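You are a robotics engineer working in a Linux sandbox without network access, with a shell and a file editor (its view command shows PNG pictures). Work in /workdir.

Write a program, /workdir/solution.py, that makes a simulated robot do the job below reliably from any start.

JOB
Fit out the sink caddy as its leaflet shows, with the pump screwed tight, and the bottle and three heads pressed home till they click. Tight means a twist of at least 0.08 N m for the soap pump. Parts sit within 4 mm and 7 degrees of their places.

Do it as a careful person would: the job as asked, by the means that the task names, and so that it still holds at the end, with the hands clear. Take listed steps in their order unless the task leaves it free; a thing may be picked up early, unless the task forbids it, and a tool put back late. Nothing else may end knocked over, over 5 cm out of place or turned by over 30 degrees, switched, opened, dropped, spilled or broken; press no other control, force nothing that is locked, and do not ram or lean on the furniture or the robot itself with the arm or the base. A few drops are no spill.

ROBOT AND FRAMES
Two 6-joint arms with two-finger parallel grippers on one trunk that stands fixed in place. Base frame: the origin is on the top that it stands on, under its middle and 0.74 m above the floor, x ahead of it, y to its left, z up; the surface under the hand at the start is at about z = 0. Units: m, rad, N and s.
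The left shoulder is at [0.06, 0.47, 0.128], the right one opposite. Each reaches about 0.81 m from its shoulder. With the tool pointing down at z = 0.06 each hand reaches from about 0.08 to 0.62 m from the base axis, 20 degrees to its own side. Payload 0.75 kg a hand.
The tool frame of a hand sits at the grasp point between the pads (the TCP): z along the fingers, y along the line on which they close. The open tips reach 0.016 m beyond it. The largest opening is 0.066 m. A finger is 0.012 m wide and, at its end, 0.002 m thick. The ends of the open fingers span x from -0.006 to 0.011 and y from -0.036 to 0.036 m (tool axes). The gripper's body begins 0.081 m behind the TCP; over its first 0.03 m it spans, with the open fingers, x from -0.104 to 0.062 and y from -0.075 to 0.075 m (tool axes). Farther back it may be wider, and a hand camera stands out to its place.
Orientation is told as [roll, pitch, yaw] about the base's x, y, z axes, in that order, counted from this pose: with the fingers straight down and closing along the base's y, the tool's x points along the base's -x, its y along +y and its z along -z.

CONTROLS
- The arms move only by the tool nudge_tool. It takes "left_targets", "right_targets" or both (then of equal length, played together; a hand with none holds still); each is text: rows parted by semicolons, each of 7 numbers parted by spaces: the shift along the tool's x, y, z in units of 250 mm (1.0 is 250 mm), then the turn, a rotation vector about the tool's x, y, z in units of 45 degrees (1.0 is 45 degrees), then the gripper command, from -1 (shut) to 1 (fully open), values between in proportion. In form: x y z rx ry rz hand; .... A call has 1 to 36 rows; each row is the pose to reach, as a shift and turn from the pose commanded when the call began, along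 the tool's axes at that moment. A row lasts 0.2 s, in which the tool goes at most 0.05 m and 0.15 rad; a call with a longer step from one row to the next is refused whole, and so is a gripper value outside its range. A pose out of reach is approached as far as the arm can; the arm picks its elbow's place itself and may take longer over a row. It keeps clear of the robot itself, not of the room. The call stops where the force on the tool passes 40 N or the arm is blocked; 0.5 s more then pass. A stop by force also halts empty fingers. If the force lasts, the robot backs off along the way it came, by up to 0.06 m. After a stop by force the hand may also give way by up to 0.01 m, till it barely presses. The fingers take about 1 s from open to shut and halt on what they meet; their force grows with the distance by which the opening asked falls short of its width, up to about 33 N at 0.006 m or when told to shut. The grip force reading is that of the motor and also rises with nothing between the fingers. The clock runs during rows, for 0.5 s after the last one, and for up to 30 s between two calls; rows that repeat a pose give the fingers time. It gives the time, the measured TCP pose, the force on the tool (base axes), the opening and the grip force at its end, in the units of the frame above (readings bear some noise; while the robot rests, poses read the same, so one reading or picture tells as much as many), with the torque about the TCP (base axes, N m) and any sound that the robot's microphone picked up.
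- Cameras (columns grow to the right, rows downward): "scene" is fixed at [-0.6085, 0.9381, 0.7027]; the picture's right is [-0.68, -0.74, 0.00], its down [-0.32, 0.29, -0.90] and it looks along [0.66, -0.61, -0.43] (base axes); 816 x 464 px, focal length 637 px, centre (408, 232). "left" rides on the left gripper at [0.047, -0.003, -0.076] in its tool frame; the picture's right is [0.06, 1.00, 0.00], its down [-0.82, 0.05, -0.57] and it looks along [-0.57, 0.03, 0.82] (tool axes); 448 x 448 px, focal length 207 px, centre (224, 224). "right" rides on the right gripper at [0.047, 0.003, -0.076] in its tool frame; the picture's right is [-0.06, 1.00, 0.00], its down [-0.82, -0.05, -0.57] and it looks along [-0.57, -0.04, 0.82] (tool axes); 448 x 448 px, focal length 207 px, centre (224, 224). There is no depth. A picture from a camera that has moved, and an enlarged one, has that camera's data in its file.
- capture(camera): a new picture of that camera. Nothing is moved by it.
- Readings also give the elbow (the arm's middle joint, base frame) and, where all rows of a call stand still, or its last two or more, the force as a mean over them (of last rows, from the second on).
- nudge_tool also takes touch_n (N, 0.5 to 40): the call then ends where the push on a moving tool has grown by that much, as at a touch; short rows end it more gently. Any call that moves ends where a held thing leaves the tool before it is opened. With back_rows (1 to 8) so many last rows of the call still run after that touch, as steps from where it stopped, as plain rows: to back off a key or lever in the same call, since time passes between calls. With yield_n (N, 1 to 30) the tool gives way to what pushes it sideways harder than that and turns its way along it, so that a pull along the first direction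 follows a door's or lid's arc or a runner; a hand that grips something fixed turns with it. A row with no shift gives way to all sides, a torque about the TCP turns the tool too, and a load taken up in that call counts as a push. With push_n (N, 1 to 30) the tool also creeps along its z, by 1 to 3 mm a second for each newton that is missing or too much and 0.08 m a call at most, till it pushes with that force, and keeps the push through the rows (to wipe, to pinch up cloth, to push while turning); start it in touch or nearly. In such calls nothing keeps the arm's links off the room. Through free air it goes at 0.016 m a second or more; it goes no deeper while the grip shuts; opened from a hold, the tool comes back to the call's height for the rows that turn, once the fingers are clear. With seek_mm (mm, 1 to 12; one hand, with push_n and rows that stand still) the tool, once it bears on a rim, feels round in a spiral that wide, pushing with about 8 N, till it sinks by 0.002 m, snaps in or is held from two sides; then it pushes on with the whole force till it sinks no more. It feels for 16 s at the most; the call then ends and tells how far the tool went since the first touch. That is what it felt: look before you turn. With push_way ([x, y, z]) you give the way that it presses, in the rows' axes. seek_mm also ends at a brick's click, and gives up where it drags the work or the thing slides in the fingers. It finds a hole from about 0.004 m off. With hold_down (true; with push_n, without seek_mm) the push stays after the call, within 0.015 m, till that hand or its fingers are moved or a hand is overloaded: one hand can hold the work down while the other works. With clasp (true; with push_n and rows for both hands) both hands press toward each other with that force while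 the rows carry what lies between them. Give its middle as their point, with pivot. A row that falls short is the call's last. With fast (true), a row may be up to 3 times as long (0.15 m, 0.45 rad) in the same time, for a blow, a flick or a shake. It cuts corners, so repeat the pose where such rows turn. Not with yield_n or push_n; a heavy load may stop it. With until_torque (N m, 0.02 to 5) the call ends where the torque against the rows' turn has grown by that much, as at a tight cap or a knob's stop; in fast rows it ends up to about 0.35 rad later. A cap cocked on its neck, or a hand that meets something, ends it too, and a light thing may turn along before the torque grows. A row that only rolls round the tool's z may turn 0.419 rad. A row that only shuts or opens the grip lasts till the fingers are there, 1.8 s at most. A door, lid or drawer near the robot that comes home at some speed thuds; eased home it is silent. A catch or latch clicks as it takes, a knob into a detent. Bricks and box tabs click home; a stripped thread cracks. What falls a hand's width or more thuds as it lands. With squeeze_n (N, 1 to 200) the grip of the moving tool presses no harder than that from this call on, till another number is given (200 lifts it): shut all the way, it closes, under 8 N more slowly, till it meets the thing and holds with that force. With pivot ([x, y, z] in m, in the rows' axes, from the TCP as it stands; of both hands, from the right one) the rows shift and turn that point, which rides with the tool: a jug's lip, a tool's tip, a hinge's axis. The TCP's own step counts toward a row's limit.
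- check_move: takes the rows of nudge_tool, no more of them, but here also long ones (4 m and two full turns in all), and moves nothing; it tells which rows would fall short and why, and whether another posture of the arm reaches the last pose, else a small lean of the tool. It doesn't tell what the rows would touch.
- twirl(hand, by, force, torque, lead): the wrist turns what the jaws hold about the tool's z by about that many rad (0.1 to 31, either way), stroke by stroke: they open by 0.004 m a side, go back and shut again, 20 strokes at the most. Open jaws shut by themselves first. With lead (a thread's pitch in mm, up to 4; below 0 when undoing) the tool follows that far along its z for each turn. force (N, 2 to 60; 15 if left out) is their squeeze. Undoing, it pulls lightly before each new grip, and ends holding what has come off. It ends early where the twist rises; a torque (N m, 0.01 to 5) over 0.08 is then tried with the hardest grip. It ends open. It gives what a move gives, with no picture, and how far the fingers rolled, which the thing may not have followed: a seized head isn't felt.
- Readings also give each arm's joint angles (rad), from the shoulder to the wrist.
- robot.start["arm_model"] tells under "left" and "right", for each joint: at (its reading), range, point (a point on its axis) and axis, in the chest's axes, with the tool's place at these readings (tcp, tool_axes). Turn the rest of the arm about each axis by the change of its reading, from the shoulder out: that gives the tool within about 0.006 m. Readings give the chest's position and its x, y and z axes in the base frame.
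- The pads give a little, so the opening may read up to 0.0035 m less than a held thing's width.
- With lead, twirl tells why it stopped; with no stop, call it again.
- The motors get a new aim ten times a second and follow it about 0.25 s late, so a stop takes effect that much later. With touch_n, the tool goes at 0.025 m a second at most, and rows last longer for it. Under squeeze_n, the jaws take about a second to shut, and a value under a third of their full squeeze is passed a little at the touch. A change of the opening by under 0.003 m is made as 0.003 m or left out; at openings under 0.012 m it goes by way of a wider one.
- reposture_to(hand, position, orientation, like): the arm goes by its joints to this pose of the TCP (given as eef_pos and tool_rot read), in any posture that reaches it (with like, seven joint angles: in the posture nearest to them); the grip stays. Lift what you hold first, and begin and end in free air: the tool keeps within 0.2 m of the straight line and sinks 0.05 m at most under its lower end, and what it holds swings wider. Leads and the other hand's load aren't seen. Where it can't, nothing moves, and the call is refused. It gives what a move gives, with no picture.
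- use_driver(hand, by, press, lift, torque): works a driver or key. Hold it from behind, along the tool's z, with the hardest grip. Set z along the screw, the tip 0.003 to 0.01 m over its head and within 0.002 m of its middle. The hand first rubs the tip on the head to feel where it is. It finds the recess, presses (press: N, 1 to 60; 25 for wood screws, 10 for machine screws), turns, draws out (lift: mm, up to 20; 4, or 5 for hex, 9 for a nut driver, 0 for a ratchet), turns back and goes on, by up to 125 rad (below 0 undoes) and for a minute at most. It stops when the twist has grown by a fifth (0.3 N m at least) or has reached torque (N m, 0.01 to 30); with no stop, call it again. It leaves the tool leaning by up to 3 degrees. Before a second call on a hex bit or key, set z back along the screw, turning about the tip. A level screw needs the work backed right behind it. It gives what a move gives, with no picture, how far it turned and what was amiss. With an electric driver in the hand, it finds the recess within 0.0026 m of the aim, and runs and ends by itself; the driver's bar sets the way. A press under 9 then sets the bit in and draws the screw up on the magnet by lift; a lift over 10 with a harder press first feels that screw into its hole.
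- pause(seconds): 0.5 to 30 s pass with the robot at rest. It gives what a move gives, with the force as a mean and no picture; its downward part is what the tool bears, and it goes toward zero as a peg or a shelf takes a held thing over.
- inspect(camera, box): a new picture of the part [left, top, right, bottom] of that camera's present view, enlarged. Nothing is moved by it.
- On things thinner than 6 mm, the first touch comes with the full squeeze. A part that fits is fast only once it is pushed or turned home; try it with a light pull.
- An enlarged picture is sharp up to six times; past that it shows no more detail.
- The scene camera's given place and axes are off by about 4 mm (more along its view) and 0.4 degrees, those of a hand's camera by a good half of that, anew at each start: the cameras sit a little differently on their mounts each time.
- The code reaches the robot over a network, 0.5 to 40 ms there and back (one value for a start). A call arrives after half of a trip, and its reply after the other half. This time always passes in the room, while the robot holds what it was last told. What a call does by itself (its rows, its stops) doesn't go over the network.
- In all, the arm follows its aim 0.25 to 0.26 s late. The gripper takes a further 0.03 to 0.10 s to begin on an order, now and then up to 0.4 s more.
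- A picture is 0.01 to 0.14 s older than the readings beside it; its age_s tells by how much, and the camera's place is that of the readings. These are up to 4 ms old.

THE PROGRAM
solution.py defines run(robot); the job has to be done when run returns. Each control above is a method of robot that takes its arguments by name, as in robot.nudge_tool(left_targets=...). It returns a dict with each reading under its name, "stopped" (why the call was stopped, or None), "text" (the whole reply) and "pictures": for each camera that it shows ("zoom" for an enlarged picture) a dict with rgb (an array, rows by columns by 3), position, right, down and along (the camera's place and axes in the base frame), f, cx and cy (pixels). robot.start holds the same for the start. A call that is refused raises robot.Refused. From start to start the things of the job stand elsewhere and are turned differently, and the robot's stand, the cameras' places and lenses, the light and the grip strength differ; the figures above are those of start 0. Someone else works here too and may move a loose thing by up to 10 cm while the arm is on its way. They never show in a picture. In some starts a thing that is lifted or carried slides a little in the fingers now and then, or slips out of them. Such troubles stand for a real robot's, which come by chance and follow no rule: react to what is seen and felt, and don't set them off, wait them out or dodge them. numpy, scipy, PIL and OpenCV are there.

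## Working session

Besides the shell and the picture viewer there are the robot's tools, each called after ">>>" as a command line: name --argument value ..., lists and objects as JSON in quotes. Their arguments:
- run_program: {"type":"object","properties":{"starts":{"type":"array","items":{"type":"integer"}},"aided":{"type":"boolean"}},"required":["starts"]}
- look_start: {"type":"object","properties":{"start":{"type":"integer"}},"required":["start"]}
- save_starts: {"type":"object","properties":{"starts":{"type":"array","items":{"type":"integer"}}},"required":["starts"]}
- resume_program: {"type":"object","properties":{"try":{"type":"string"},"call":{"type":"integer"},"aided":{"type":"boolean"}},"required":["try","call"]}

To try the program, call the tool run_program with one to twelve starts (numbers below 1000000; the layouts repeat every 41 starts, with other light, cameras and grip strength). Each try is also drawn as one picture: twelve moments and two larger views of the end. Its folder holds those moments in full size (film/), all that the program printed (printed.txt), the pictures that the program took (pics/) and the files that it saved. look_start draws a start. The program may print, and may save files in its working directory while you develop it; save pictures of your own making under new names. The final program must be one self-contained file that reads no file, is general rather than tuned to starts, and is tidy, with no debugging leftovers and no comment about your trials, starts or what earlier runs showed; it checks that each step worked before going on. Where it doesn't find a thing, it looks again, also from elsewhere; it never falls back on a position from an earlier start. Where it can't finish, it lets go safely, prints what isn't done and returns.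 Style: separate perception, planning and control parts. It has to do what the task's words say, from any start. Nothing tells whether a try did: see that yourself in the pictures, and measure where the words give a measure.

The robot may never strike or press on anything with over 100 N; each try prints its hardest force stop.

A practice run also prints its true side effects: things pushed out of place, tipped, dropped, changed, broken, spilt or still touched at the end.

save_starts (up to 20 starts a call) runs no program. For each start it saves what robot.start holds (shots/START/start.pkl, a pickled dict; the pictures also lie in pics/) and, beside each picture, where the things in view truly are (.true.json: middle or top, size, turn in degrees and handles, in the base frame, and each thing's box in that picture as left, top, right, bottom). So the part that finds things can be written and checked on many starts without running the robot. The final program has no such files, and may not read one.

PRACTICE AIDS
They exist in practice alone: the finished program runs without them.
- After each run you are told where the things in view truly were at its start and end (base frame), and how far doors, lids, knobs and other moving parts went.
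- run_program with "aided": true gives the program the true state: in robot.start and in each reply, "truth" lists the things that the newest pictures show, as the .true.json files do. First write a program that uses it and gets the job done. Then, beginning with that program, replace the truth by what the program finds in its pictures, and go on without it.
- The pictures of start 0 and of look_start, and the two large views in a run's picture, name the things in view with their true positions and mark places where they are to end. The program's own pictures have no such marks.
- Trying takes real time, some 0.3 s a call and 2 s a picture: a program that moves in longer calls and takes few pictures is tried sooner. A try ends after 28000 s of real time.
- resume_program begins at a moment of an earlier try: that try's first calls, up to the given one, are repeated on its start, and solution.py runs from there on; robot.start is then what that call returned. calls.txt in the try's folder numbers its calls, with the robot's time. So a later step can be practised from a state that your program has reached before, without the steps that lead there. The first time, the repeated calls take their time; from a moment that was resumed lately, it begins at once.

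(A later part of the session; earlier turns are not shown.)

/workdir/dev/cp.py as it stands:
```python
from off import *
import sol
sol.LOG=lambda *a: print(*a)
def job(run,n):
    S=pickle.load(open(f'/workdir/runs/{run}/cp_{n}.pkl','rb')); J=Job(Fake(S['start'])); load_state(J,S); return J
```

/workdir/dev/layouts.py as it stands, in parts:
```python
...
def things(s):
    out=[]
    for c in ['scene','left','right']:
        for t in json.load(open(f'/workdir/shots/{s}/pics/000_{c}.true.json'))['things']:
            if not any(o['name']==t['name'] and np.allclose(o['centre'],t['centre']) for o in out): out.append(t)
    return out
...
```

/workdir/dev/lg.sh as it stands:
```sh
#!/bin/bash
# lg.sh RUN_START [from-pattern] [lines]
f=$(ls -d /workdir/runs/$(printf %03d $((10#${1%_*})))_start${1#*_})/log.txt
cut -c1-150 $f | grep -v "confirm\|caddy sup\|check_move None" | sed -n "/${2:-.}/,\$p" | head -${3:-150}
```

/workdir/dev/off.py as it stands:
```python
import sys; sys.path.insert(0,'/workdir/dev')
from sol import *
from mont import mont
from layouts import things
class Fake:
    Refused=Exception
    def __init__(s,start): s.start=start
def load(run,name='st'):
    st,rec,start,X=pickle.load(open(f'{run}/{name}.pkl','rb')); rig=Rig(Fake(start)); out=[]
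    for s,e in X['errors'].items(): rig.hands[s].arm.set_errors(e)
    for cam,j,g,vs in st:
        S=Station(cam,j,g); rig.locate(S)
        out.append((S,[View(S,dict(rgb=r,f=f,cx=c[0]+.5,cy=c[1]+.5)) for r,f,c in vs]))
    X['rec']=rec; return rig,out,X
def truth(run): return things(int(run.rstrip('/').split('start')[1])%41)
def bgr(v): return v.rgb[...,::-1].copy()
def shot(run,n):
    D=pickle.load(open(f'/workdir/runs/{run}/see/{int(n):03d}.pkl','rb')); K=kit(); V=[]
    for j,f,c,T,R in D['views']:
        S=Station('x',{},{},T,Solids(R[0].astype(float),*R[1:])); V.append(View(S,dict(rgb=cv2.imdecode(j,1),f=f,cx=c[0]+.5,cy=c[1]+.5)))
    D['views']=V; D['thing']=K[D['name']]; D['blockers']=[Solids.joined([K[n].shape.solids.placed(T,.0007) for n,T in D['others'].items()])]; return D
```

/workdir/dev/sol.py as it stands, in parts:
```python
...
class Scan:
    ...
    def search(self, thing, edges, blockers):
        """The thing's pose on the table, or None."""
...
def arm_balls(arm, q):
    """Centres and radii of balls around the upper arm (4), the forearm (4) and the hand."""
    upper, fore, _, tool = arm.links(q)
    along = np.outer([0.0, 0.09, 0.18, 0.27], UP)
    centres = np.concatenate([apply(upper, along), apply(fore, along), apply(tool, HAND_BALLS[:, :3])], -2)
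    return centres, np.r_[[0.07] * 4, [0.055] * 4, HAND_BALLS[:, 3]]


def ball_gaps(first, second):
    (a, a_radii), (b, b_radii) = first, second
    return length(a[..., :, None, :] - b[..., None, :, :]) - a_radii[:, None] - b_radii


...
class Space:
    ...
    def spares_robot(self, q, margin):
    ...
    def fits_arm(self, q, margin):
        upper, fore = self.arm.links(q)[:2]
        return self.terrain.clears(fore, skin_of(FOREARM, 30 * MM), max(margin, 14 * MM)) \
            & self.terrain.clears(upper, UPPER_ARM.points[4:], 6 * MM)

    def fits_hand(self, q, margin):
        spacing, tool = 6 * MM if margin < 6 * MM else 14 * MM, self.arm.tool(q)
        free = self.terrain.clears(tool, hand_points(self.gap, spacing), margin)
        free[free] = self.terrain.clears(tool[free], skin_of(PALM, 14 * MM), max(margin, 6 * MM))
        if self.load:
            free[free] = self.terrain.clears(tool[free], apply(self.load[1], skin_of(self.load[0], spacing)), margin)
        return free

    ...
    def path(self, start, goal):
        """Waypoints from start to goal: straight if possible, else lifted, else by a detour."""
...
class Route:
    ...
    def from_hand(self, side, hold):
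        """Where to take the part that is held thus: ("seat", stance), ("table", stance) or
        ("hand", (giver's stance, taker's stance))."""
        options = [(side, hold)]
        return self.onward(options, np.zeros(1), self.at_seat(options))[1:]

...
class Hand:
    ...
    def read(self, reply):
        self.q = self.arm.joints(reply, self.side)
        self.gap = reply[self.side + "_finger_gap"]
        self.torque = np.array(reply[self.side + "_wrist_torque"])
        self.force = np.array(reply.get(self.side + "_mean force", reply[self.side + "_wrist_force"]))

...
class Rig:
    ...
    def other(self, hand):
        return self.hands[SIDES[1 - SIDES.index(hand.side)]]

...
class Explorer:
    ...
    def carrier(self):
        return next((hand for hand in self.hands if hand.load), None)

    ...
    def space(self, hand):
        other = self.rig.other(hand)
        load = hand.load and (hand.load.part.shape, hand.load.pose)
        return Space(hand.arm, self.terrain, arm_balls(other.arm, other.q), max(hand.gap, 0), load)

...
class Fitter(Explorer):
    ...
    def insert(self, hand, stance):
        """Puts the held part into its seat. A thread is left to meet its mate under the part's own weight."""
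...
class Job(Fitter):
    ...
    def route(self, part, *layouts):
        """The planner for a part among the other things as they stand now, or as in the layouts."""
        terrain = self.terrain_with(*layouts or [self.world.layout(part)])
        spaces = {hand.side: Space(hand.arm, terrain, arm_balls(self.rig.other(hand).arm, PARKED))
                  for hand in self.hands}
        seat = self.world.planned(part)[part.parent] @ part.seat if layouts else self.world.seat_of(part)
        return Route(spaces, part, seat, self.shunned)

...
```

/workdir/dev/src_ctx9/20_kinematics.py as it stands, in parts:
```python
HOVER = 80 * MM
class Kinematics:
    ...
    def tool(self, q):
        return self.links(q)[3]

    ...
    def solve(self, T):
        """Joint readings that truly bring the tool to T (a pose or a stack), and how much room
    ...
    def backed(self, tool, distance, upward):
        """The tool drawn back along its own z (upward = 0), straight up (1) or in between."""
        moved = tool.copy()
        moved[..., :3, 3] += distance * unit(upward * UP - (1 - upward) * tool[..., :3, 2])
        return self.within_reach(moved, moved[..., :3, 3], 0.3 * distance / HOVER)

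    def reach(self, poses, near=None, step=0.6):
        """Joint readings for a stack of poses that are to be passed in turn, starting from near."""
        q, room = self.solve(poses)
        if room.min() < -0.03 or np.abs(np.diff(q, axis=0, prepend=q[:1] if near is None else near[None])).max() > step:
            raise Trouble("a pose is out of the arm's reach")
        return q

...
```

View /workdir/runs/063_start36/film.png

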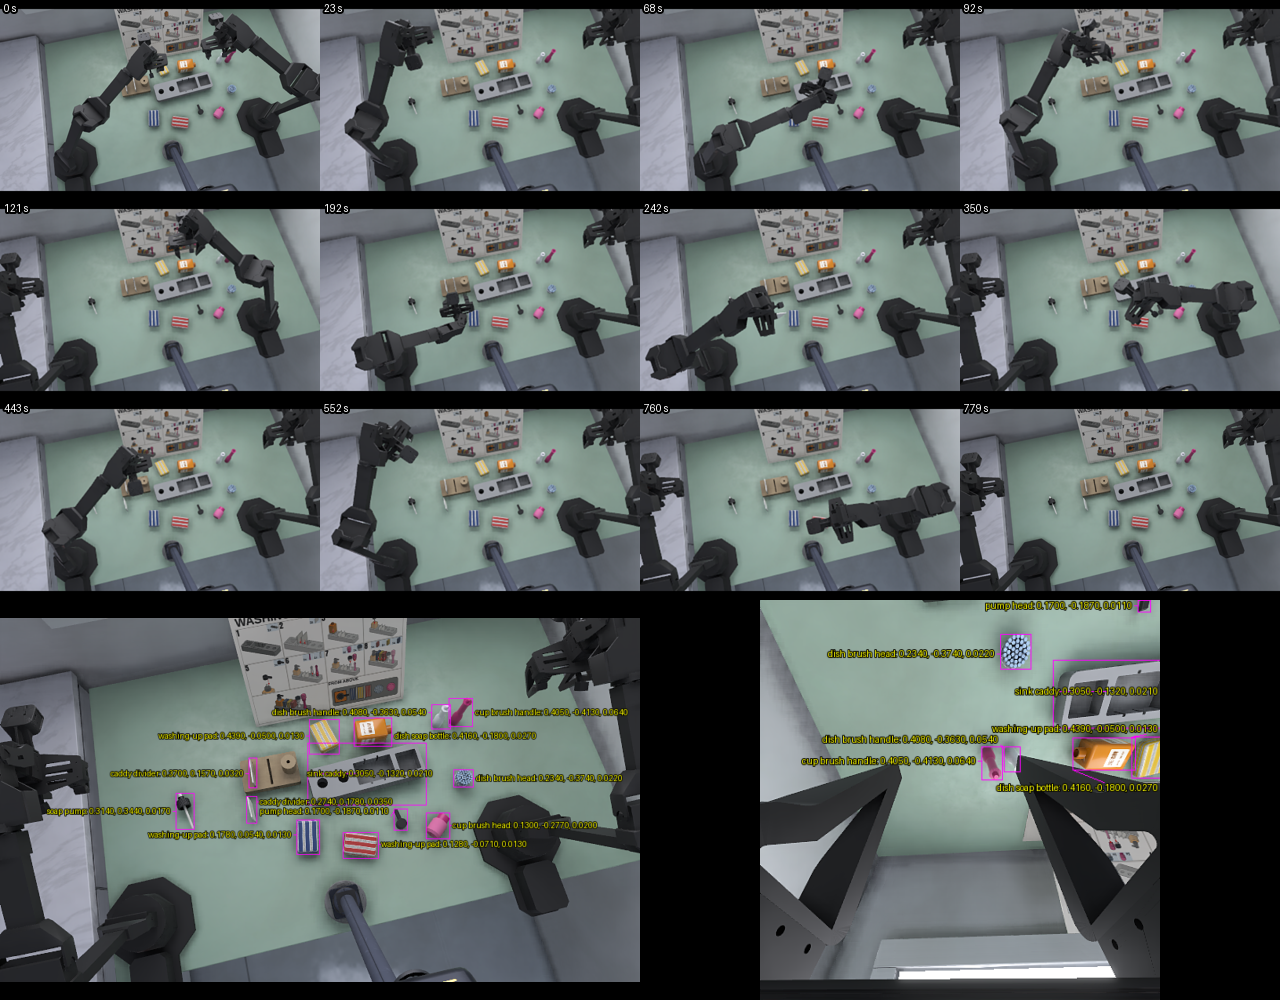

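```bash
cd /workdir/dev; cat src/20_kinematics.py; cat > /tmp/a.py <<'E'
import sys; sys.path.insert(0,'/workdir/dev')
from cp import *
J=job('063_start36',130); p=J.world.things['first divider']; h=J.carrier()
purpose,(g,t)=J.route(p).from_hand(h.side,h.load.hold)
h.q=h.arm.reach(g.tool[None])[0]; print('giver',h.q.round(2)); k=J.rig.other(h); print(k.q.round(2))
for d in (0,.03,HOVER,2*HOVER):
    q,room=k.arm.solve(k.arm.backed(t.tool,d,0)[None]); S=J.space(k)
    G=ball_gaps(arm_balls(k.arm,q[0]),arm_balls(h.arm,h.q))
    print(d,q.round(2),room,S.spares_robot(q,.004),S.fits_hand(q,.004),S.fits_arm(q,.004),G.min(),np.unravel_index(G.argmin(),G.shape))
print(t.tool.round(3),g.tool.round(3))
E
python3 /tmp/a.py
```

```text
HOVER = 80 * MM


class Kinematics:
    """One arm's geometry: a waist, two links in an upright plane and a three-axis wrist.
    base, offsets and mount hold what calibration finds; they start out as the robot tells."""

    def __init__(self, side, start):
        model = start["arm_model"][side]
        points, angles = np.array(model["point"]), model["at"]
        self.sign = np.sign(model["axis"][0][2])
        self.limits = np.delete(model["range"], 2, axis=0).T
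        self.shoulder = points[1] + start["chest position"]
        upper = points[3] - points[1]
        self.upper, self.fore = length(upper), length(points[5] - points[3])
        self.hand = length(np.array(model["tcp"]) - points[5])
        self.crook = np.arctan2(length(upper[:2]), upper[2]) - angles[1]
        self.told_base = pose(None, self.shoulder)
        self.told_mount = inverse(read_pose(start, side)) @ camera_pose(start["pictures"][side])
        self.set_errors(np.zeros(18))

    def set_errors(self, errors):
        self.errors = errors
        self.base, self.offsets = nudged(self.told_base, errors[:6]), errors[6:12]
        self.mount = nudged(self.told_mount, errors[12:])

    def chain(self, base, q):
        q, s = np.moveaxis(np.asarray(q), -1, 0), self.sign
        upper = base @ spin(2, s * q[0]) @ spin(1, q[1] + self.crook)
        fore = upper @ shift(z=self.upper) @ spin(1, q[2] - self.crook)
        wrist = fore @ shift(z=self.fore) @ spin(2, s * q[3]) @ spin(1, q[4])
        return upper, fore, wrist, wrist @ spin(2, s * q[5]) @ shift(z=self.hand)

    def links(self, q):
        """True frames of upper arm, forearm, wrist and tool at these joint readings."""
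        return self.chain(self.base, q + self.offsets)

    def tool(self, q):
        return self.links(q)[3]

    def told_tool(self, q):
        """The tool's pose as the robot itself reckons it."""
        return self.chain(self.told_base, q)[3]

    def axes(self, q):
        """The six joints' directions and a point on each."""
        upper, fore, wrist, tool = self.links(q)
        waist = self.sign * self.base[:3, 2] + np.zeros_like(tool[..., :3, 2])
        ways = [waist, upper[..., :3, 1], upper[..., :3, 1], self.sign * fore[..., :3, 2], wrist[..., :3, 1],
                self.sign * tool[..., :3, 2]]
        return np.stack(ways, -2), np.stack([T[..., :3, 3] for T in (upper, upper, fore, fore, wrist, wrist)], -2)

    def jacobian(self, q, point=None):
        ways, origins = self.axes(q)
        point = self.tool(q)[:3, 3] if point is None else point
        return np.vstack([np.cross(ways, point - origins).T, ways.T])

    def droop(self, q):
        """How far each joint sags off its command, and how far friction lets it lag either way."""
        upper, fore, _, tool = self.links(q)
        ways, origins = self.axes(q)
        masses = ((0.8, apply(upper, 0.2 * UP), 2), (0.75, apply(fore, 0.17 * UP), 3),
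                  (0.9, apply(tool, [-0.012, 0, -0.12]), 6))
        torque = sum(np.sum(ways * np.cross(point[..., None, :] - origins, -9.81 * mass * UP), -1)
                     * (np.arange(6) < borne) for mass, point, borne in masses)
        return (torque * [0, 2.5, 2.2, 13, 5, 0] * 1e-3,
                (np.abs(torque) * [0, 1.3, 1.8, 0, 0, 0] + [2.2, 3.0, 0.6, 3.5, 3.5, 3.0]) * 1e-3)

    def solve(self, T):
        """Joint readings that truly bring the tool to T (a pose or a stack), and how much room
        (rad) is left to the nearest limit or singular posture; negative if out of reach."""
        T = inverse(self.base) @ T
        wrist = T[..., :3, 3] - self.hand * T[..., :3, 2]
        heading = np.arctan2(wrist[..., 1], wrist[..., 0])
        cosine = (length(wrist) ** 2 - self.upper ** 2 - self.fore ** 2) / (2 * self.upper * self.fore)
        bend = np.arccos(np.clip(cosine, -1, 1))
        out = length(wrist[..., :2])
        lean = np.arctan2(out, wrist[..., 2]) \
            - np.arctan2(self.fore * np.sin(bend), self.upper + self.fore * np.cos(bend))
        M = spin(1, -lean - bend) @ spin(2, -heading) @ T
        s = self.sign
        q = np.stack([s * heading, lean - self.crook, bend + self.crook,
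                      s * np.arctan2(M[..., 1, 2], M[..., 0, 2]), np.arccos(np.clip(M[..., 2, 2], -1, 1)),
                      s * np.arctan2(M[..., 2, 1], -M[..., 2, 0])], -1) - self.offsets
        room = np.minimum(q - self.limits[0], self.limits[1] - q).min(-1)
        awkward = np.minimum.reduce([bend - 0.2, q[..., 4] - 0.25, 2.3 - np.abs(q[..., 3]),
                                     2.0 - np.abs(heading), 5 * (out - 0.12), lean + 0.45])
        return q, np.minimum(room, awkward)

    def within_reach(self, tool, pivot, most):
        """The tool (a pose or a stack), leaned about the pivot by up to most (rad) where the arm
        would otherwise be stretched."""
        wrist = tool[..., :3, 3] - self.hand * tool[..., :3, 2]
        out = wrist - self.base[:3, 3]
        axis = np.cross(unit(out), wrist - pivot)
        lean = np.clip((length(out) - 0.988 * (self.upper + self.fore)) / (length(axis) + 1e-6), 0, most)
        leaned = tool.copy()
        if np.any(lean):
            leaned[..., :3, 3] -= pivot
            leaned[..., :3, :] = Rotation.from_rotvec(unit(axis) * lean[..., None]).as_matrix() @ leaned[..., :3, :]
            leaned[..., :3, 3] += pivot
        return leaned

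    def backed(self, tool, distance, upward):
        """The tool drawn back along its own z (upward = 0), straight up (1) or in between."""
        moved = tool.copy()
        moved[..., :3, 3] += distance * unit(upward * UP - (1 - upward) * tool[..., :3, 2])
        return self.within_reach(moved, moved[..., :3, 3], 0.3 * distance / HOVER)

    def reach(self, poses, near=None, step=0.6):
        """Joint readings for a stack of poses that are to be passed in turn, starting from near."""
        q, room = self.solve(poses)
        if room.min() < -0.03 or np.abs(np.diff(q, axis=0, prepend=q[:1] if near is None else near[None])).max() > step:
            raise Trouble("a pose is out of the arm's reach")
        return q

    def joints(self, reading, side):
        """The joint readings, refined with the finer reading of the tool's pose."""
        q = np.delete(reading[side + "_joint angles"], 2)
        miss = twist_between(self.told_tool(q), read_pose(reading, side))
        weights = np.array([1e4, 1e4, 1e4, 2e3, 2e3, 2e3])
        J = self.jacobian(q) * weights[:, None]
        return q + np.linalg.solve(J.T @ J + np.eye(6) * 3e5, J.T @ (miss * weights))


def read_pose(reading, side):
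    roll, pitch, yaw = reading[side + "_tool_rot"]
    return shift(*reading[side + "_eef_pos"]) @ spin(2, yaw) @ spin(1, pitch) @ spin(0, roll) @ DOWNWARD


def camera_pose(picture):
    u, _, v = np.linalg.svd(np.c_[picture["right"], picture["down"], picture["along"]])
    return pose(u @ v, picture["position"])


def finger_poses(tool, gap):
    """Frames of both fingers; the second is the mirror image of the first."""
    return tool @ shift(y=gap / 2), tool @ np.diag([1.0, -1, 1, 1]) @ shift(y=gap / 2)


UPPER_ARM = Shape([corners(*[(x, y, z) for x, z in ((-30, 0), (30, 0), (-85, 320), (25, 335)) for y in (-35, 35)])])
FOREARM = Shape([box((-28, 28), (-35, 35), (-30, 325))])
FOOT = Shape([loft((-128, 110), (-118, 110)), loft((-118, 72), (-70, 72)), loft((-70, 55), (30, 55)),
              box((-200, -40), (-120, 120), (-128, -50))])
FOOT_GUARD = Shape([*FOOT.pieces, loft((-128, 103), (-41, 103))])
POLE = Shape([loft((0, 56), (30, 56), (95, 45)), corners(*[(x + dx, y, z) for x, z in ((0, 90), (-190, 650))
                                                 for dx in (-25, 25) for y in (-25, 25)])])


def arm_solids(kinematics, q, gap):
    """What one arm hides from the cameras."""
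    upper, fore, _, tool = kinematics.links(q)
    groups = [FINGER.solids.placed(T, 0.7 * MM) for T in finger_poses(tool, gap)]
    groups += [shape.solids.placed(T, 2 * MM) for shape, T in
               ((PALM, tool), (UPPER_ARM, upper), (FOREARM, fore), (FOOT, kinematics.base))]
    return Solids.joined(groups)
   route first divider hand 1.7
giver [ 1.17  0.12  1.35  0.24  1.23 -0.36]
[-0.01 -0.35  1.59  0.    1.85 -0.  ]
0 [[1.2  0.02 1.53 0.17 1.11 2.71]] [0.34] [False] [ True] [ True] -0.03694627678505197 (np.int64(9), np.int64(9))
0.03 [[ 1.19 -0.01  1.48  0.17  1.2   2.71]] [0.34] [False] [ True] [ True] -0.02455626646013638 (np.int64(9), np.int64(9))
0.08 [[ 1.16 -0.05  1.38  0.18  1.34  2.71]] [0.34] [False] [ True] [ True] -0.018791612328405934 (np.int64(12), np.int64(14))
0.16 [[ 1.11 -0.06  1.13  0.19  1.6   2.72]] [0.34] [False] [ True] [ True] 0.004795825124455082 (np.int64(9), np.int64(14))
[[ 0.    1.    0.    0.2 ]
 [ 0.9  -0.    0.44 -0.04]
 [ 0.44 -0.   -0.9   0.25]
 [ 0.    0.    0.    1.  ]] [[ 0.    1.   -0.    0.2 ]
 [ 0.88 -0.   -0.48  0.  ]
 [-0.48 -0.   -0.88  0.27]
 [ 0.    0.    0.    1.  ]]
```

```bash
cd /workdir; dev/lg.sh 63_37 "CHECKPOINT pump " 140
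```

```text
CHECKPOINT pump 258 t 398.9 cpu 45
   route pump seat 1.71
   pick right lean 48 up 0.0 cost 0.47 [122.91 220.01  23.03]
  [36] pump sup 0.89 seen 318 moved [-0.5  2.3  0. ] mm [ 0.   0.  -0.2] deg
  [37] pump sup 0.84 seen 270 moved [-0.7  1.1  0. ] mm [-0.  -0.   0.2] deg
   eased in [-0.07  0.73  0.66] [ 0.3  3.  -1.4]
   grasp gap 0.0328
  [38] pump in the hand sup 0.88 seen 226 moved [ 0.5 -1.1  2. ] mm [ 0.7  0.3 -0.2] deg
CHECKPOINT picked 274 t 429.3 cpu 52
   route pump seat 1.24
   seat right lean 42 up 0.0 cost 1.24 [290.88 156.63 110.65]
  [39] pump in the hand sup 0.92 seen 224 moved [-0.1 -0.  -0. ] mm [-0.   0.1 -0.1] deg
  [42] bottle sup 0.96 seen 953 moved [-0.2 -0.2 -0.2] mm [ 0.4  0.3 -0.6] deg
  [43] pump sup 0.93 seen 728 moved [ 0.  -0.1  1. ] mm [ 0.6 -0.1  0.1] deg
   at 4.0 [-0.79  0.76 79.66] [ 1.9  6.  -0.1]
   at 0.0 [-0.72  0.77 78.08] [2.5 5.2 0.3]
   at -3.0 [-0.42  0.06 69.81] [2.7 4.8 0.7]
   at 4.0 [ 0.16  0.2  18.55] [ 1.   2.7 -1.2]
   at 0.0 [ 2.83  1.18 17.19] [0.5 0.6 0.4]
   at -3.0 [ 2.06  0.96 13.44] [ 0.3 -1.   1.5]
   bear 2.5 [-1.12 -1.64  8.6 ] [1.4 0.5 0.3] 0.0328
  [46] bottle sup 1.00 seen 663 moved [-0.   0.3 -0.1] mm [-0.3  0.1 -0.2] deg
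  [47] pump sup 0.92 seen 1168 moved [-0.  -0.1 -0. ] mm [-0.2  0.   2. ] deg
   misfit [7.55 5.9  0.2 ]
CHECKPOINT released 307 t 468.1 cpu 53
   turning [ 0. inf]
   turn left lean 0 up 0.0 cost 0.0 [289.9  156.85 120.76]
  [48] pump sup 0.90 seen 226 moved [-0.7 -0.   0.9] mm [ 0.6 -0.1  0.1] deg
  [49] pump sup 0.88 seen 256 moved [0.2 0.2 0.7] mm [0.1 0.  0. ] deg
   eased in [ 0.37 -0.53 -0.47] [ 0.5 -0.9  0.5]
   turn 0 [289.42 156.18 121.81] [ 0.93 -1.36  5.73] 0.01
   turn 0 [289.42 156.18 121.81] [ 0.42 -0.73  6.64] 0.03
   turn 0.15 [289.81 156.74 120.9 ] [-1.4  0.4  6.6] 0.41
   turn 0.3 [289.37 153.65 120.49] [ 2.2 -6.2  5.5] 0.23
  [52] bottle sup 1.00 seen 321 moved [ 0.2 -1.   0.1] mm [-1.5 -0.4 -0.2] deg
  [53] pump sup 0.93 seen 488 moved [ 0.  -0.4  1. ] mm [-0.3 -0.  -0.2] deg
   misfit [5.9  6.04 0.89]
TROUBLE 338 the pump does not sit right yet
CHECKPOINT pump 338 t 509.7 cpu 53
   reseat left lean 0 up 0.0 cost 0.01 [289.66 156.84 118.91]
  [54] pump sup 0.91 seen 224 moved [-0.1  0.4 -0.3] mm [ 1.  -0.1 -0.1] deg
  [55] pump sup 0.90 seen 262 moved [-0.1  0.4  0.5] mm [0.3 0.1 0. ] deg
   eased in [1.27 0.85 0.35] [ 0.3  0.  -0.6]
   call 351 nudge_tool None {'heard': 'pop'}
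   grasp gap 0.032
   lifted 7.3 [ 0.4  0.2 -2.2]
   bear 2.0 [-0.77  0.26  3.43] [ 1.  -0.5  0.5] 0.0318
   bear 2.0 [-0.06 -0.34  1.14] [-0.4  2.   2.7] 0.0318
   bear 2.0 [-0.2  -0.47  0.94] [-0.8  0.7 10.3] 0.0318
   bear 0.5 [-0.2  -0.47  0.94] [-1.37  1.08  8.17] 0.0318
  [56] snap down
  [59] bottle sup 0.98 seen 504 moved [-0.5  1.1  0.7] mm [1.8 0.7 0.9] deg
  [60] pump sup 0.93 seen 814 moved [ 0.  -0.1 -0.2] mm [-0.1  0.  -5.1] deg
   misfit [7.7  5.94 0.56]
CHECKPOINT released 367 t 552.6 cpu 58
   reseat left lean 14 up 0.0 cost 0.07 [291.22 163.24  74.48]
  [61] bottle sup 1.00 seen 196 moved [ 0.2 -0.7  0.4] mm [-0.  -0.2 -0. ] deg
  [62] bottle sup 1.00 seen 196 moved [-0.1 -0.1 -0.1] mm [0.  0.1 0.2] deg
   eased in [ 0.23 -0.12 -0.44] [0.5 0.  0.8]
   grasp gap 0.053
   lifted 9.4 [-0.7  0.9 -0.3]
   bear 2.0 [-0.18  0.8   5.13] [-0.5 -0.6  0.8] 0.053
   bear 2.0 [-0.39  0.93  1.94] [1.1 0.1 1.8] 0.053
   bear 2.0 [-0.17  0.38 -0.07] [0.6 0.  4.6] 0.053
   bear 2.0 [ 0.47 -0.14 -0.16] [-2.   0.9  7.9] 0.053
   bear 10.0 [ 0.33  0.18 -0.27] [ 0.06 -0.58 12.63] 0.053
   bear 14.0 [ 0.29  0.69 -0.28] [-0.33 -1.01 17.14] 0.053
   bear 18.0 [ 0.21  0.93 -0.41] [ 0.2  -2.05 20.37] 0.053
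   call 390 nudge_tool None {'heard': 'snap'}
   bear 22.0 [ 0.23  0.43 -1.39] [ 3.42 -6.12 20.55] 0.053
   bear 0.5 [ 0.23  0.43 -1.39] [-0.45  0.82  5.64] 0.053
  [63] snap down
  [66] bottle sup 0.97 seen 680 moved [-0.   0.  -0.2] mm [ 0.1 -0.   0. ] deg
   misfit [-0.09  0.17  0.32]
   turning [ 0. inf]
   turn left lean 0 up 0.0 cost 0.0 [289.57 155.71 120.91]
  [67] pump sup 0.91 seen 232 moved [0.  1.  0.7] mm [ 0.5  0.  -0. ] deg
  [68] pump sup 0.89 seen 262 moved [0.1 0.3 0.5] mm [ 0.2 -0.1  0. ] deg
   eased in [ 0.06  0.54 -0.51] [-0.2  0.6 -1.6]
   turn 0 [289.25 157.13 120.41] [ 0.05 -0.14  6.63] -0.02
   turn 0 [289.24 157.03 120.41] [-0.78  0.46  7.49] -0.03
   turn 0.15 [289.45 157.03 120.  ] [-1.1  0.8  7.8] 0.31
   turn 0.3 [289.17 153.57 119.56] [ 0.1 -4.8  6.2] 0.22
  [71] bottle sup 1.00 seen 315 moved [ 0.1 -1.1 -0.1] mm [-1.8 -0.2 -0.1] deg
  [72] pump sup 0.93 seen 488 moved [ 0.  -0.4  1. ] mm [-0.3 -0.  -0.2] deg
   misfit [5.94 6.16 1.1 ]
TROUBLE 434 the pump does not sit right yet
CHECKPOINT pump 434 t 642.6 cpu 60
   reseat left lean 1 up 0.0 cost 0.0 [289.8  156.72 118.91]
  [73] pump sup 0.90 seen 224 moved [-0.3  0.7 -0.1] mm [ 1.1 -0.2 -0. ] deg
  [74] pump sup 0.91 seen 264 moved [0.1 0.2 0.5] mm [ 0.2 -0.1 -0.1] deg
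   eased in [1.5  0.   0.59] [ 0.9 -1.6 -0.7]
   grasp gap 0.032
   call 448 nudge_tool None {'heard': 'pop'}
   lifted 7.7 [-0.4 -0.8 -3.9]
   bear 2.0 [-0.78  0.5   3.7 ] [-0.9  0.6 -2.1] 0.0318
   bear 2.0 [-0.41 -0.11  1.2 ] [-0.9  0.8  3.2] 0.0318
   bear 2.0 [-0.35 -0.29  1.13] [-1.6  1.5  7.3] 0.0318
   bear 0.5 [-0.44 -0.29  1.23] [-0.67  1.11  4.46] 0.0318
  [75] snap down
  [78] bottle sup 1.00 seen 248 moved [0.2 0.3 0.7] mm [1.8 0.1 0.1] deg
  [79] pump sup 0.91 seen 464 moved [-0.  -0.1 -0.2] mm [-0.1  0.1 -0.1] deg
   misfit [5.77 5.94 0.42]
CHECKPOINT released 463 t 682.6 cpu 66
   reseat left lean 15 up 0.0 cost 0.06 [291.58 162.9   74.46]
  [80] bottle sup 1.00 seen 196 moved [ 0.3 -0.2  0.2] mm [ 0.3 -0.1  0.1] deg
  [81] bottle sup 1.00 seen 210 moved [-0.1 -0.2 -0.1] mm [-0.1  0.2 -0. ] deg
   eased in [-0.64 -0.07 -0.45] [-0.4 -0.4 -1.2]
   grasp gap 0.053
   lifted 7.3 [-0.5 -1.6 -3.5]
   bear 2.0 [-1.06  1.29  3.19] [-0.1 -0.1 -0.3] 0.053
   bear 2.0 [-0.49  1.12  0.17] [-0.1 -0.4  1.5] 0.053
   bear 2.0 [0.04 0.18 0.13] [-1.1  1.8  8.5] 0.053
   bear 10.0 [0.07 0.43 0.03] [ 0.38 -0.67 12.7 ] 0.053
   bear 14.0 [-0.48  1.1   0.06] [ 0.6  -0.81 15.11] 0.053
   bear 18.0 [-0.24  1.1  -0.14] [ 0.63 -1.22 20.83] 0.053
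   call 485 nudge_tool None {'heard': 'snap'}
   bear 22.0 [-0.02  0.87 -1.04] [ 4.34 -6.84 21.37] 0.053
   bear 0.5 [-0.02  0.77 -1.05] [ 1.51 -1.09  4.15] 0.053
  [82] snap down
  [85] bottle sup 0.96 seen 666 moved [ 0.  -0.  -0.2] mm [ 0.1 -0.1  0.1] deg
   misfit [-0.07  0.12  0.75]
   turning [ 0. inf]
   turn left lean 0 up 0.0 cost 0.0 [289.94 156.98 120.93]
  [86] pump sup 0.91 seen 230 moved [ 0.1 -0.   0.7] mm [ 0.5 -0.3 -0. ] deg
  [87] pump sup 0.88 seen 264 moved [0.2 0.1 0.6] mm [ 0.2 -0.1  0. ] deg
   eased in [ 0.11 -0.29 -0.74] [-0.6  0.1  0.4]
   turn 0 [290.   155.87 121.07] [ 0.76 -0.7  10.15] -0.03
   turn 0 [290.01 155.85 121.09] [ 0.69 -0.69 10.68] 0.0
   turn 0.15 [290.24 156.14 120.42] [ 0.8 -1.4  6.2] 0.38
   turn 0.3 [290.16 154.58 120.03] [ 0.9 -5.8  5.5] 0.41
  [90] bottle sup 1.00 seen 312 moved [ 0.  -1.  -0.3] mm [-1.8 -0.3 -0.2] deg
  [91] pump sup 0.90 seen 484 moved [-0.  -0.4  0.9] mm [-0.2  0.1 -0.3] deg
   misfit [5.76 6.1  1.09]
TROUBLE 524 the pump does not sit right yet
CHECKPOINT pump 524 t 763.9 cpu 67
   reseat left lean 0 up 0.0 cost 0.0 [290.14 156.95 118.58]
  [92] pump sup 0.94 seen 224 moved [-0.3  0.8  0.3] mm [ 1.1  0.1 -0.1] deg
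  [93] pump sup 0.88 seen 260 moved [0.  0.2 0.6] mm [ 0.2  0.1 -0.1] deg
   eased in [ 0.64 -0.89  0.2 ] [-0.7 -0.2 -1. ]
```

```bash
cd /workdir; rm -f dev/m.png; cat dev/see.py | head -30; python3 dev/see.py 63_37 47 60; grep -n "heard" runs/063_start37/log.txt | head -20; python3 - <<'E'
import pickle
TT=pickle.load(open('/workdir/runs/063_start37/truths.pkl','rb'))
last=None
for n,T in TT:
    P=[(t['name'][:9],t['centre'],t['tilt'],t['yaw']) for t in T if t['name'] in('soap pump','dish soap bottle')]
    if 270<n<530 and P and P!=last: print(n,P); last=P
E
```

```text
from off import *
# usage: see.py RUN 12 13c ... [-f first pose] ; writes dev/m.png
a=sys.argv[1:]; run=glob.glob('/workdir/runs/%03d_start*%s'%(int(a[0].split('_')[0]),a[0].split('_')[1] if '_' in a[0] else ''))
run=[r for r in run if '_' not in a[0] or r.endswith('start'+a[0].split('_')[1])][0].split('/')[-1]; ims=[]; first='-f' in a
for x in a[1:]:
    if x[0]=='-': continue
    n=int(x.rstrip('abcd')); k='abcd'.index(x[-1]) if x[-1] in 'abcd' else 0
    if os.path.exists(f'/workdir/runs/{run}/see/{n:03d}.jpg'): ims.append(cv2.imread(f'/workdir/runs/{run}/see/{n:03d}.jpg')); continue
    D=shot(run,n); im=overlay(D['views'][k],[(D['thing'].shape.scaled(D['scale']) if np.abs(D.get('scale',np.ones(3))-1).max()>.01 else D['thing'].shape,D['first' if first else 'pose'])],2,D['blockers']); cv2.putText(im,x,(5,30),0,1,(0,0,255),2); ims.append(im)
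mont(ims,'/workdir/dev/m.png',min(len(ims),3 if len(ims)>4 else 2),size=450 if len(ims)>4 else 560)
136:   call 248 nudge_tool None {'heard': 'snap'}
197:   call 351 nudge_tool None {'heard': 'pop'}
225:   call 390 nudge_tool None {'heard': 'snap'}
256:   call 448 nudge_tool None {'heard': 'pop'}
282:   call 485 nudge_tool None {'heard': 'snap'}
312:   call 537 nudge_tool None {'heard': 'pop'}
338:   call 577 nudge_tool None {'heard': 'snap'}
369:   call 632 nudge_tool None {'heard': 'pop'}
394:   call 668 nudge_tool None {'heard': 'snap'}
425:   call 723 nudge_tool None {'heard': 'pop'}
452:   call 761 nudge_tool None {'heard': 'snap'}
271 [('dish soap', [0.29, 0.163, 0.058], 0, 180.0), ('soap pump', [0.11, 0.245, 0.017], 90, 114.0)]
272 [('dish soap', [0.29, 0.163, 0.058], 0, 180.0), ('soap pump', [0.111, 0.246, 0.018], 90, 9.0)]
273 [('dish soap', [0.29, 0.163, 0.058], 0, 180.0), ('soap pump', [0.111, 0.247, 0.043], 90, 29.0)]
274 [('dish soap', [0.29, 0.163, 0.058], 0, 180.0), ('soap pump', [0.111, 0.247, 0.043], 90, 28.0)]
275 [('dish soap', [0.29, 0.163, 0.058], 0, 180.0), ('soap pump', [0.248, 0.196, 0.174], 36, -48.0)]
276 [('dish soap', [0.29, 0.163, 0.058], 0, 180.0), ('soap pump', [0.29, 0.164, 0.18], 1, -91.0)]
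278 [('dish soap', [0.29, 0.163, 0.058], 0, 180.0), ('soap pump', [0.29, 0.164, 0.179], 1, -91.0)]
283 [('dish soap', [0.29, 0.163, 0.058], 0, 180.0), ('soap pump', [0.288, 0.164, 0.166], 0, -91.0)]
284 [('dish soap', [0.29, 0.163, 0.058], 0, 180.0), ('soap pump', [0.291, 0.163, 0.163], 0, -90.0)]
285 [('dish soap', [0.29, 0.163, 0.058], 0, 180.0), ('soap pump', [0.291, 0.163, 0.159], 0, -91.0)]
286 [('dish soap', [0.29, 0.163, 0.058], 0, 180.0), ('soap pump', [0.29, 0.163, 0.162], 1, -91.0)]
287 [('dish soap', [0.29, 0.163, 0.058], 0, 180.0), ('soap pump', [0.29, 0.163, 0.161], 0, -91.0)]
288 [('dish soap', [0.29, 0.163, 0.058], 0, 180.0), ('soap pump', [0.289, 0.164, 0.163], 0, -91.0)]
289 [('dish soap', [0.29, 0.163, 0.058], 0, 180.0), ('soap pump', [0.289, 0.164, 0.161], 0, -91.0)]
290 [('dish soap', [0.29, 0.163, 0.058], 0, 180.0), ('soap pump', [0.289, 0.163, 0.153], 0, -91.0)]
291 [('dish soap', [0.29, 0.163, 0.058], 0, 180.0), ('soap pump', [0.292, 0.163, 0.108], 1, -91.0)]
292 [('dish soap', [0.29, 0.163, 0.058], 0, 180.0), ('soap pump', [0.29, 0.161, 0.097], 0, -91.0)]
293 [('dish soap', [0.29, 0.163, 0.058], 0, 180.0), ('soap pump', [0.29, 0.164, 0.101], 1, -91.0)]
294 [('dish soap', [0.29, 0.163, 0.058], 0, 180.0), ('soap pump', [0.289, 0.165, 0.1], 1, -91.0)]
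295 [('dish soap', [0.29, 0.163, 0.058], 0, 180.0), ('soap pump', [0.289, 0.162, 0.098], 0, -90.0)]
296 [('dish soap', [0.29, 0.163, 0.058], 0, 180.0), ('soap pump', [0.29, 0.163, 0.101], 0, -91.0)]
297 [('dish soap', [0.29, 0.163, 0.058], 0, 180.0), ('soap pump', [0.292, 0.164, 0.1], 1, -91.0)]
298 [('dish soap', [0.29, 0.163, 0.058], 0, 180.0), ('soap pump', [0.292, 0.163, 0.096], 1, -91.0)]
299 [('dish soap', [0.29, 0.163, 0.058], 0, 180.0), ('soap pump', [0.289, 0.161, 0.092], 0, -91.0)]
300 [('dish soap', [0.29, 0.163, 0.058], 0, 180.0), ('soap pump', [0.289, 0.157, 0.091], 0, -90.0)]
326 [('dish soap', [0.29, 0.163, 0.058], 0, 180.0), ('soap pump', [0.288, 0.157, 0.091], 0, -90.0)]
327 [('dish soap', [0.29, 0.163, 0.058], 0, 180.0), ('soap pump', [0.289, 0.157, 0.091], 0, -90.0)]
329 [('dish soap', [0.29, 0.163, 0.058], 0, 180.0), ('soap pump', [0.288, 0.157, 0.091], 0, -90.0)]
330 [('dish soap', [0.29, 0.163, 0.058], 0, 180.0), ('soap pump', [0.289, 0.157, 0.09], 0, -90.0)]
351 [('dish soap', [0.291, 0.162, 0.058], 0, -180.0), ('soap pump', [0.29, 0.156, 0.091], 0, -90.0)]
352 [('dish soap', [0.291, 0.162, 0.062], 0, 180.0), ('soap pump', [0.29, 0.157, 0.094], 0, -90.0)]
353 [('dish soap', [0.291, 0.162, 0.066], 0, 180.0), ('soap pump', [0.29, 0.156, 0.098], 0, -90.0)]
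354 [('dish soap', [0.29, 0.162, 0.062], 0, 180.0), ('soap pump', [0.289, 0.156, 0.094], 0, -90.0)]
355 [('dish soap', [0.291, 0.162, 0.059], 1, 180.0), ('soap pump', [0.29, 0.156, 0.092], 1, -90.0)]
356 [('dish soap', [0.291, 0.162, 0.059], 0, -180.0), ('soap pump', [0.29, 0.156, 0.092], 0, -90.0)]
360 [('dish soap', [0.29, 0.163, 0.059], 0, -180.0), ('soap pump', [0.289, 0.157, 0.092], 0, -90.0)]
379 [('dish soap', [0.29, 0.163, 0.061], 0, 180.0), ('soap pump', [0.289, 0.157, 0.093], 0, -90.0)]
380 [('dish soap', [0.29, 0.162, 0.063], 0, -180.0), ('soap pump', [0.288, 0.156, 0.096], 0, -90.0)]
381 [('dish soap', [0.29, 0.163, 0.068], 0, -179.0), ('soap pump', [0.289, 0.157, 0.101], 0, -89.0)]
382 [('dish soap', [0.29, 0.162, 0.069], 0, -179.0), ('soap pump', [0.289, 0.157, 0.101], 0, -89.0)]
383 [('dish soap', [0.29, 0.163, 0.065], 0, -180.0), ('soap pump', [0.288, 0.157, 0.097], 0, -90.0)]
384 [('dish soap', [0.29, 0.163, 0.061], 0, 180.0), ('soap pump', [0.288, 0.158, 0.094], 0, -90.0)]
385 [('dish soap', [0.29, 0.163, 0.059], 0, 180.0), ('soap pump', [0.288, 0.157, 0.092], 0, -90.0)]
386 [('dish soap', [0.29, 0.163, 0.059], 0, -180.0), ('soap pump', [0.289, 0.157, 0.092], 0, -90.0)]
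388 [('dish soap', [0.29, 0.163, 0.059], 0, -180.0), ('soap pump', [0.289, 0.157, 0.091], 0, -90.0)]
389 [('dish soap', [0.29, 0.163, 0.059], 0, 180.0), ('soap pump', [0.288, 0.157, 0.091], 0, -90.0)]
390 [('dish soap', [0.29, 0.163, 0.058], 0, 180.0), ('soap pump', [0.288, 0.157, 0.09], 0, -90.0)]
394 [('dish soap', [0.29, 0.163, 0.058], 0, 180.0), ('soap pump', [0.289, 0.157, 0.09], 0, -90.0)]
447 [('dish soap', [0.291, 0.163, 0.058], 0, 180.0), ('soap pump', [0.289, 0.157, 0.091], 0, -90.0)]
448 [('dish soap', [0.29, 0.163, 0.063], 0, 180.0), ('soap pump', [0.289, 0.157, 0.095], 0, -90.0)]
449 [('dish soap', [0.29, 0.163, 0.065], 0, 180.0), ('soap pump', [0.289, 0.157, 0.097], 0, -90.0)]
450 [('dish soap', [0.291, 0.163, 0.066], 0, 180.0), ('soap pump', [0.29, 0.158, 0.098], 0, -90.0)]
451 [('dish soap', [0.29, 0.163, 0.062], 0, 180.0), ('soap pump', [0.289, 0.158, 0.094], 0, -90.0)]
452 [('dish soap', [0.291, 0.163, 0.059], 0, 180.0), ('soap pump', [0.289, 0.157, 0.092], 0, -90.0)]
453 [('dish soap', [0.291, 0.162, 0.059], 0, 180.0), ('soap pump', [0.289, 0.157, 0.092], 0, -90.0)]
476 [('dish soap', [0.29, 0.163, 0.061], 0, 180.0), ('soap pump', [0.289, 0.157, 0.094], 0, -90.0)]
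477 [('dish soap', [0.291, 0.162, 0.063], 0, 179.0), ('soap pump', [0.289, 0.156, 0.096], 0, -91.0)]
478 [('dish soap', [0.29, 0.162, 0.066], 0, 180.0), ('soap pump', [0.289, 0.157, 0.099], 0, -90.0)]
479 [('dish soap', [0.29, 0.163, 0.062], 0, 180.0), ('soap pump', [0.288, 0.158, 0.095], 0, -90.0)]
480 [('dish soap', [0.29, 0.163, 0.059], 0, 179.0), ('soap pump', [0.288, 0.157, 0.092], 0, -90.0)]
481 [('dish soap', [0.291, 0.163, 0.059], 0, 180.0), ('soap pump', [0.289, 0.157, 0.092], 0, -90.0)]
482 [('dish soap', [0.291, 0.163, 0.059], 0, 180.0), ('soap pump', [0.289, 0.157, 0.091], 0, -90.0)]
483 [('dish soap', [0.29, 0.163, 0.059], 0, 179.0), ('soap pump', [0.289, 0.157, 0.091], 0, -91.0)]
485 [('dish soap', [0.29, 0.163, 0.058], 0, 179.0), ('soap pump', [0.289, 0.157, 0.09], 0, -91.0)]
489 [('dish soap', [0.291, 0.163, 0.058], 0, 179.0), ('soap pump', [0.289, 0.157, 0.09], 0, -91.0)]
```

View /workdir/dev/m.png

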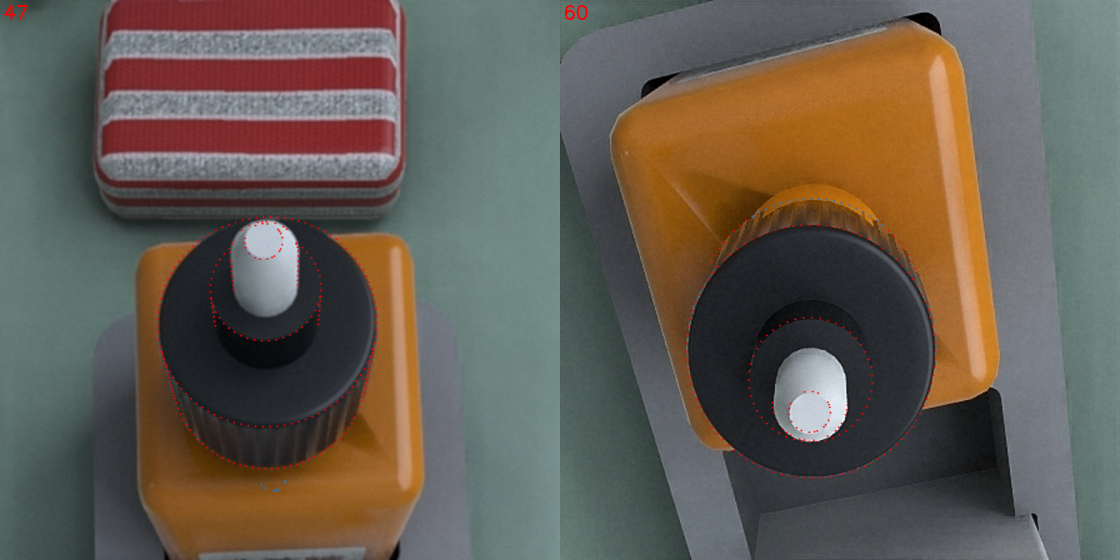

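```bash
cd /workdir; python3 - <<'E'
import glob,re
for run in sorted(glob.glob('runs/05[5-9]_*')+glob.glob('runs/06*')):
    try: L=open(run+'/log.txt').read()
    except: continue
    m=re.search(r'route pump seat[^\n]*\n +seat (\w+) lean (\d+)(.*?)misfit (\[.*?\])',L,re.S)
    if not m: continue
    seg=m[3]; last=[l.strip()[:48] for l in seg.split('\n') if l.strip().startswith(('at ','bear'))][-1:]
    print(run[5:],m[1][0],m[2],last,re.findall("heard': '(.*?)'",seg),m[4])
E
```

```text
056_start1 l 70 ['bear 0.5 [0.32 0.05 5.79] [-0.54  2.41  1.22] 0.'] ['pop', 'snap'] [5.93 0.64 0.28]
056_start2 l 42 ['bear 0.5 [-0.08 -0.6   8.08] [-0.14  0.75  0.34]'] ['pop'] [5.92 0.18 0.2 ]
056_start22 l 70 ['bear 0.5 [-0.49  0.76  6.07] [-0.87  0.44  3.05]'] ['pop', 'snap'] [5.61 0.52 0.44]
056_start3 l 42 ['bear 0.5 [ 0.01 -0.61  5.77] [ 0.2  -1.03  4.74]'] ['pop', 'snap'] [5.87 0.48 0.32]
056_start4 l 70 ['bear 0.5 [0.62 0.7  7.07] [-0.22  0.92  0.89] 0.'] ['pop'] [5.98 0.28 0.11]
056_start5 l 42 ['bear 0.5 [ 0.31 -0.13  5.86] [0.06 0.67 4.88] 0.'] ['pop', 'snap'] [5.95 0.16 0.74]
056_start6 l 69 ['bear 0.5 [-0.47  0.43  5.5 ] [-1.7   1.31  3.45]'] [] [5.93 0.31 0.48]
056_start7 r 42 ['bear 0.5 [-0.36  0.32  5.56] [-1.23 -0.97  3.38]'] ['pop', 'snap'] [5.68 0.25 0.52]
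060_start10 r 43 ['at -3.0 [ 0.17 -0.45  8.18] [ 1.2 -0.7  1.8]'] [] [5.83 0.23 0.4 ]
060_start11 l 70 ['bear 2.5 [-1.58  0.08  5.78] [-1.2 -1.   1.2] 0.'] [] [5.64 0.   0.57]
060_start12 r 54 ['at -3.0 [-0.71  0.28  9.32] [-0.1 -0.7  1.1]'] [] [5.84 0.31 0.65]
060_start13 l 70 ['bear 2.5 [-0.22  0.28  7.95] [-1.1  0.3  2. ] 0.'] ['pop'] [5.55 0.16 1.02]
060_start14 l 41 ['at -3.0 [-1.08  1.11  8.97] [-0.8  0.1  0.8]'] [] [5.59 0.34 1.01]
060_start15 l 70 ['at -3.0 [-1.19  0.54  9.97] [-2.2  1.8  0.5]'] [] [6.02 0.23 0.27]
060_start16 r 70 ['at -3.0 [-0.39 -0.45  9.71] [ 0.1 -0.6  0.9]'] [] [5.79 0.23 0.47]
060_start17 l 69 ['at -3.0 [1.18 0.27 8.8 ] [-0.6  1.8  0.1]'] [] [5.88 0.34 0.21]
060_start8 l 42 ['bear 2.5 [-1.17  0.45  6.83] [ 0.7 -1.4 -0.6] 0.'] [] [5.74 0.12 0.8 ]
060_start9 l 54 ['at -3.0 [-0.34  0.18  9.74] [0.7 0.  1.9]'] [] [5.73 0.19 0.31]
061_start12 r 70 ['bear 2.5 [ 0.12 -1.04  6.82] [-0.8  0.   2.1] 0.'] ['pop'] [5.71 0.26 0.49]
061_start18 l 42 ['at -3.0 [-0.37  0.59  8.66] [ 0.2  1.8 -0.2]'] [] [5.75 0.25 0.18]
061_start19 l 42 ['at -3.0 [0.4  1.5  7.92] [ 0.  -0.3  1.1]'] [] [5.88 0.35 0.21]
061_start20 l 70 ['at -3.0 [-0.77 -0.67  8.82] [0.  0.6 0.4]'] [] [6.03 0.16 1.27]
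061_start21 l 42 ['at -3.0 [-0.53  0.44  9.84] [-0.3  0.3  0.4]'] [] [5.86 0.45 0.41]
061_start23 l 70 ['at -3.0 [-0.25  0.8   8.44] [-2.6  4.5  0.6]'] [] [5.72 0.38 0.78]
061_start24 l 70 ['at -3.0 [-1.16  0.13 10.26] [-1.4  4.3  0.9]'] [] [5.87 0.6  0.24]
061_start25 r 43 ['at -3.0 [-0.58 -0.1  10.03] [-1.1 -0.6 -0.2]'] [] [5.68 0.07 0.82]
061_start26 l 54 ['at -3.0 [ 0.15 -0.73 10.25] [ 0.5 -0.5  1.1]'] [] [5.73 0.48 1.04]
062_start30 l 70 ['at -3.0 [0.07 0.   9.9 ] [-0.4  2.8  0.8]'] [] [5.96 0.55 0.14]
062_start31 l 70 ['bear 2.5 [0.05 0.37 7.07] [-1.3 -0.2  2.5] 0.032'] [] [5.87 0.82 0.47]
062_start32 l 70 ['bear 2.5 [-0.49  1.18  6.69] [-0.2 -0.8  1.2] 0.'] [] [5.74 0.14 0.72]
063_start22 l 70 ['bear 2.5 [0.08 0.58 7.46] [ 1.1 -0.2  2.8] 0.032'] ['pop', 'snap'] [5.99 0.76 0.38]
063_start34 l 70 ['at -3.0 [ 0.22 -0.52  9.39] [-0.4 -1.1  0.7]'] [] [5.95 0.8  0.34]
063_start35 r 42 ['bear 2.5 [ 0.22 -1.73  6.05] [-2.5 -1.   0. ] 0.'] ['pop', 'snap'] [6.07 0.15 0.87]
063_start37 r 42 ['bear 2.5 [-1.12 -1.64  8.6 ] [1.4 0.5 0.3] 0.032'] [] [7.55 5.9  0.2 ]
063_start38 l 70 ['bear 2.5 [-0.04  0.67  6.58] [-0.1  0.1  2.2] 0.'] [] [5.71 0.29 0.4 ]
063_start39 l 42 ['at -3.0 [1.26 0.5  8.26] [-1.1 -0.2  0.2]'] [] [5.87 0.41 0.22]
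063_start40 l 70 ['bear 2.5 [-0.03  0.62  8.3 ] [-0.5  2.7  3.8] 0.'] ['pop'] [5.99 0.58 0.16]
063_start41 l 41 ['at -3.0 [ 0.79 -0.74  9.71] [-0.2 -0.8  1.6]'] [] [5.66 0.18 0.24]
```

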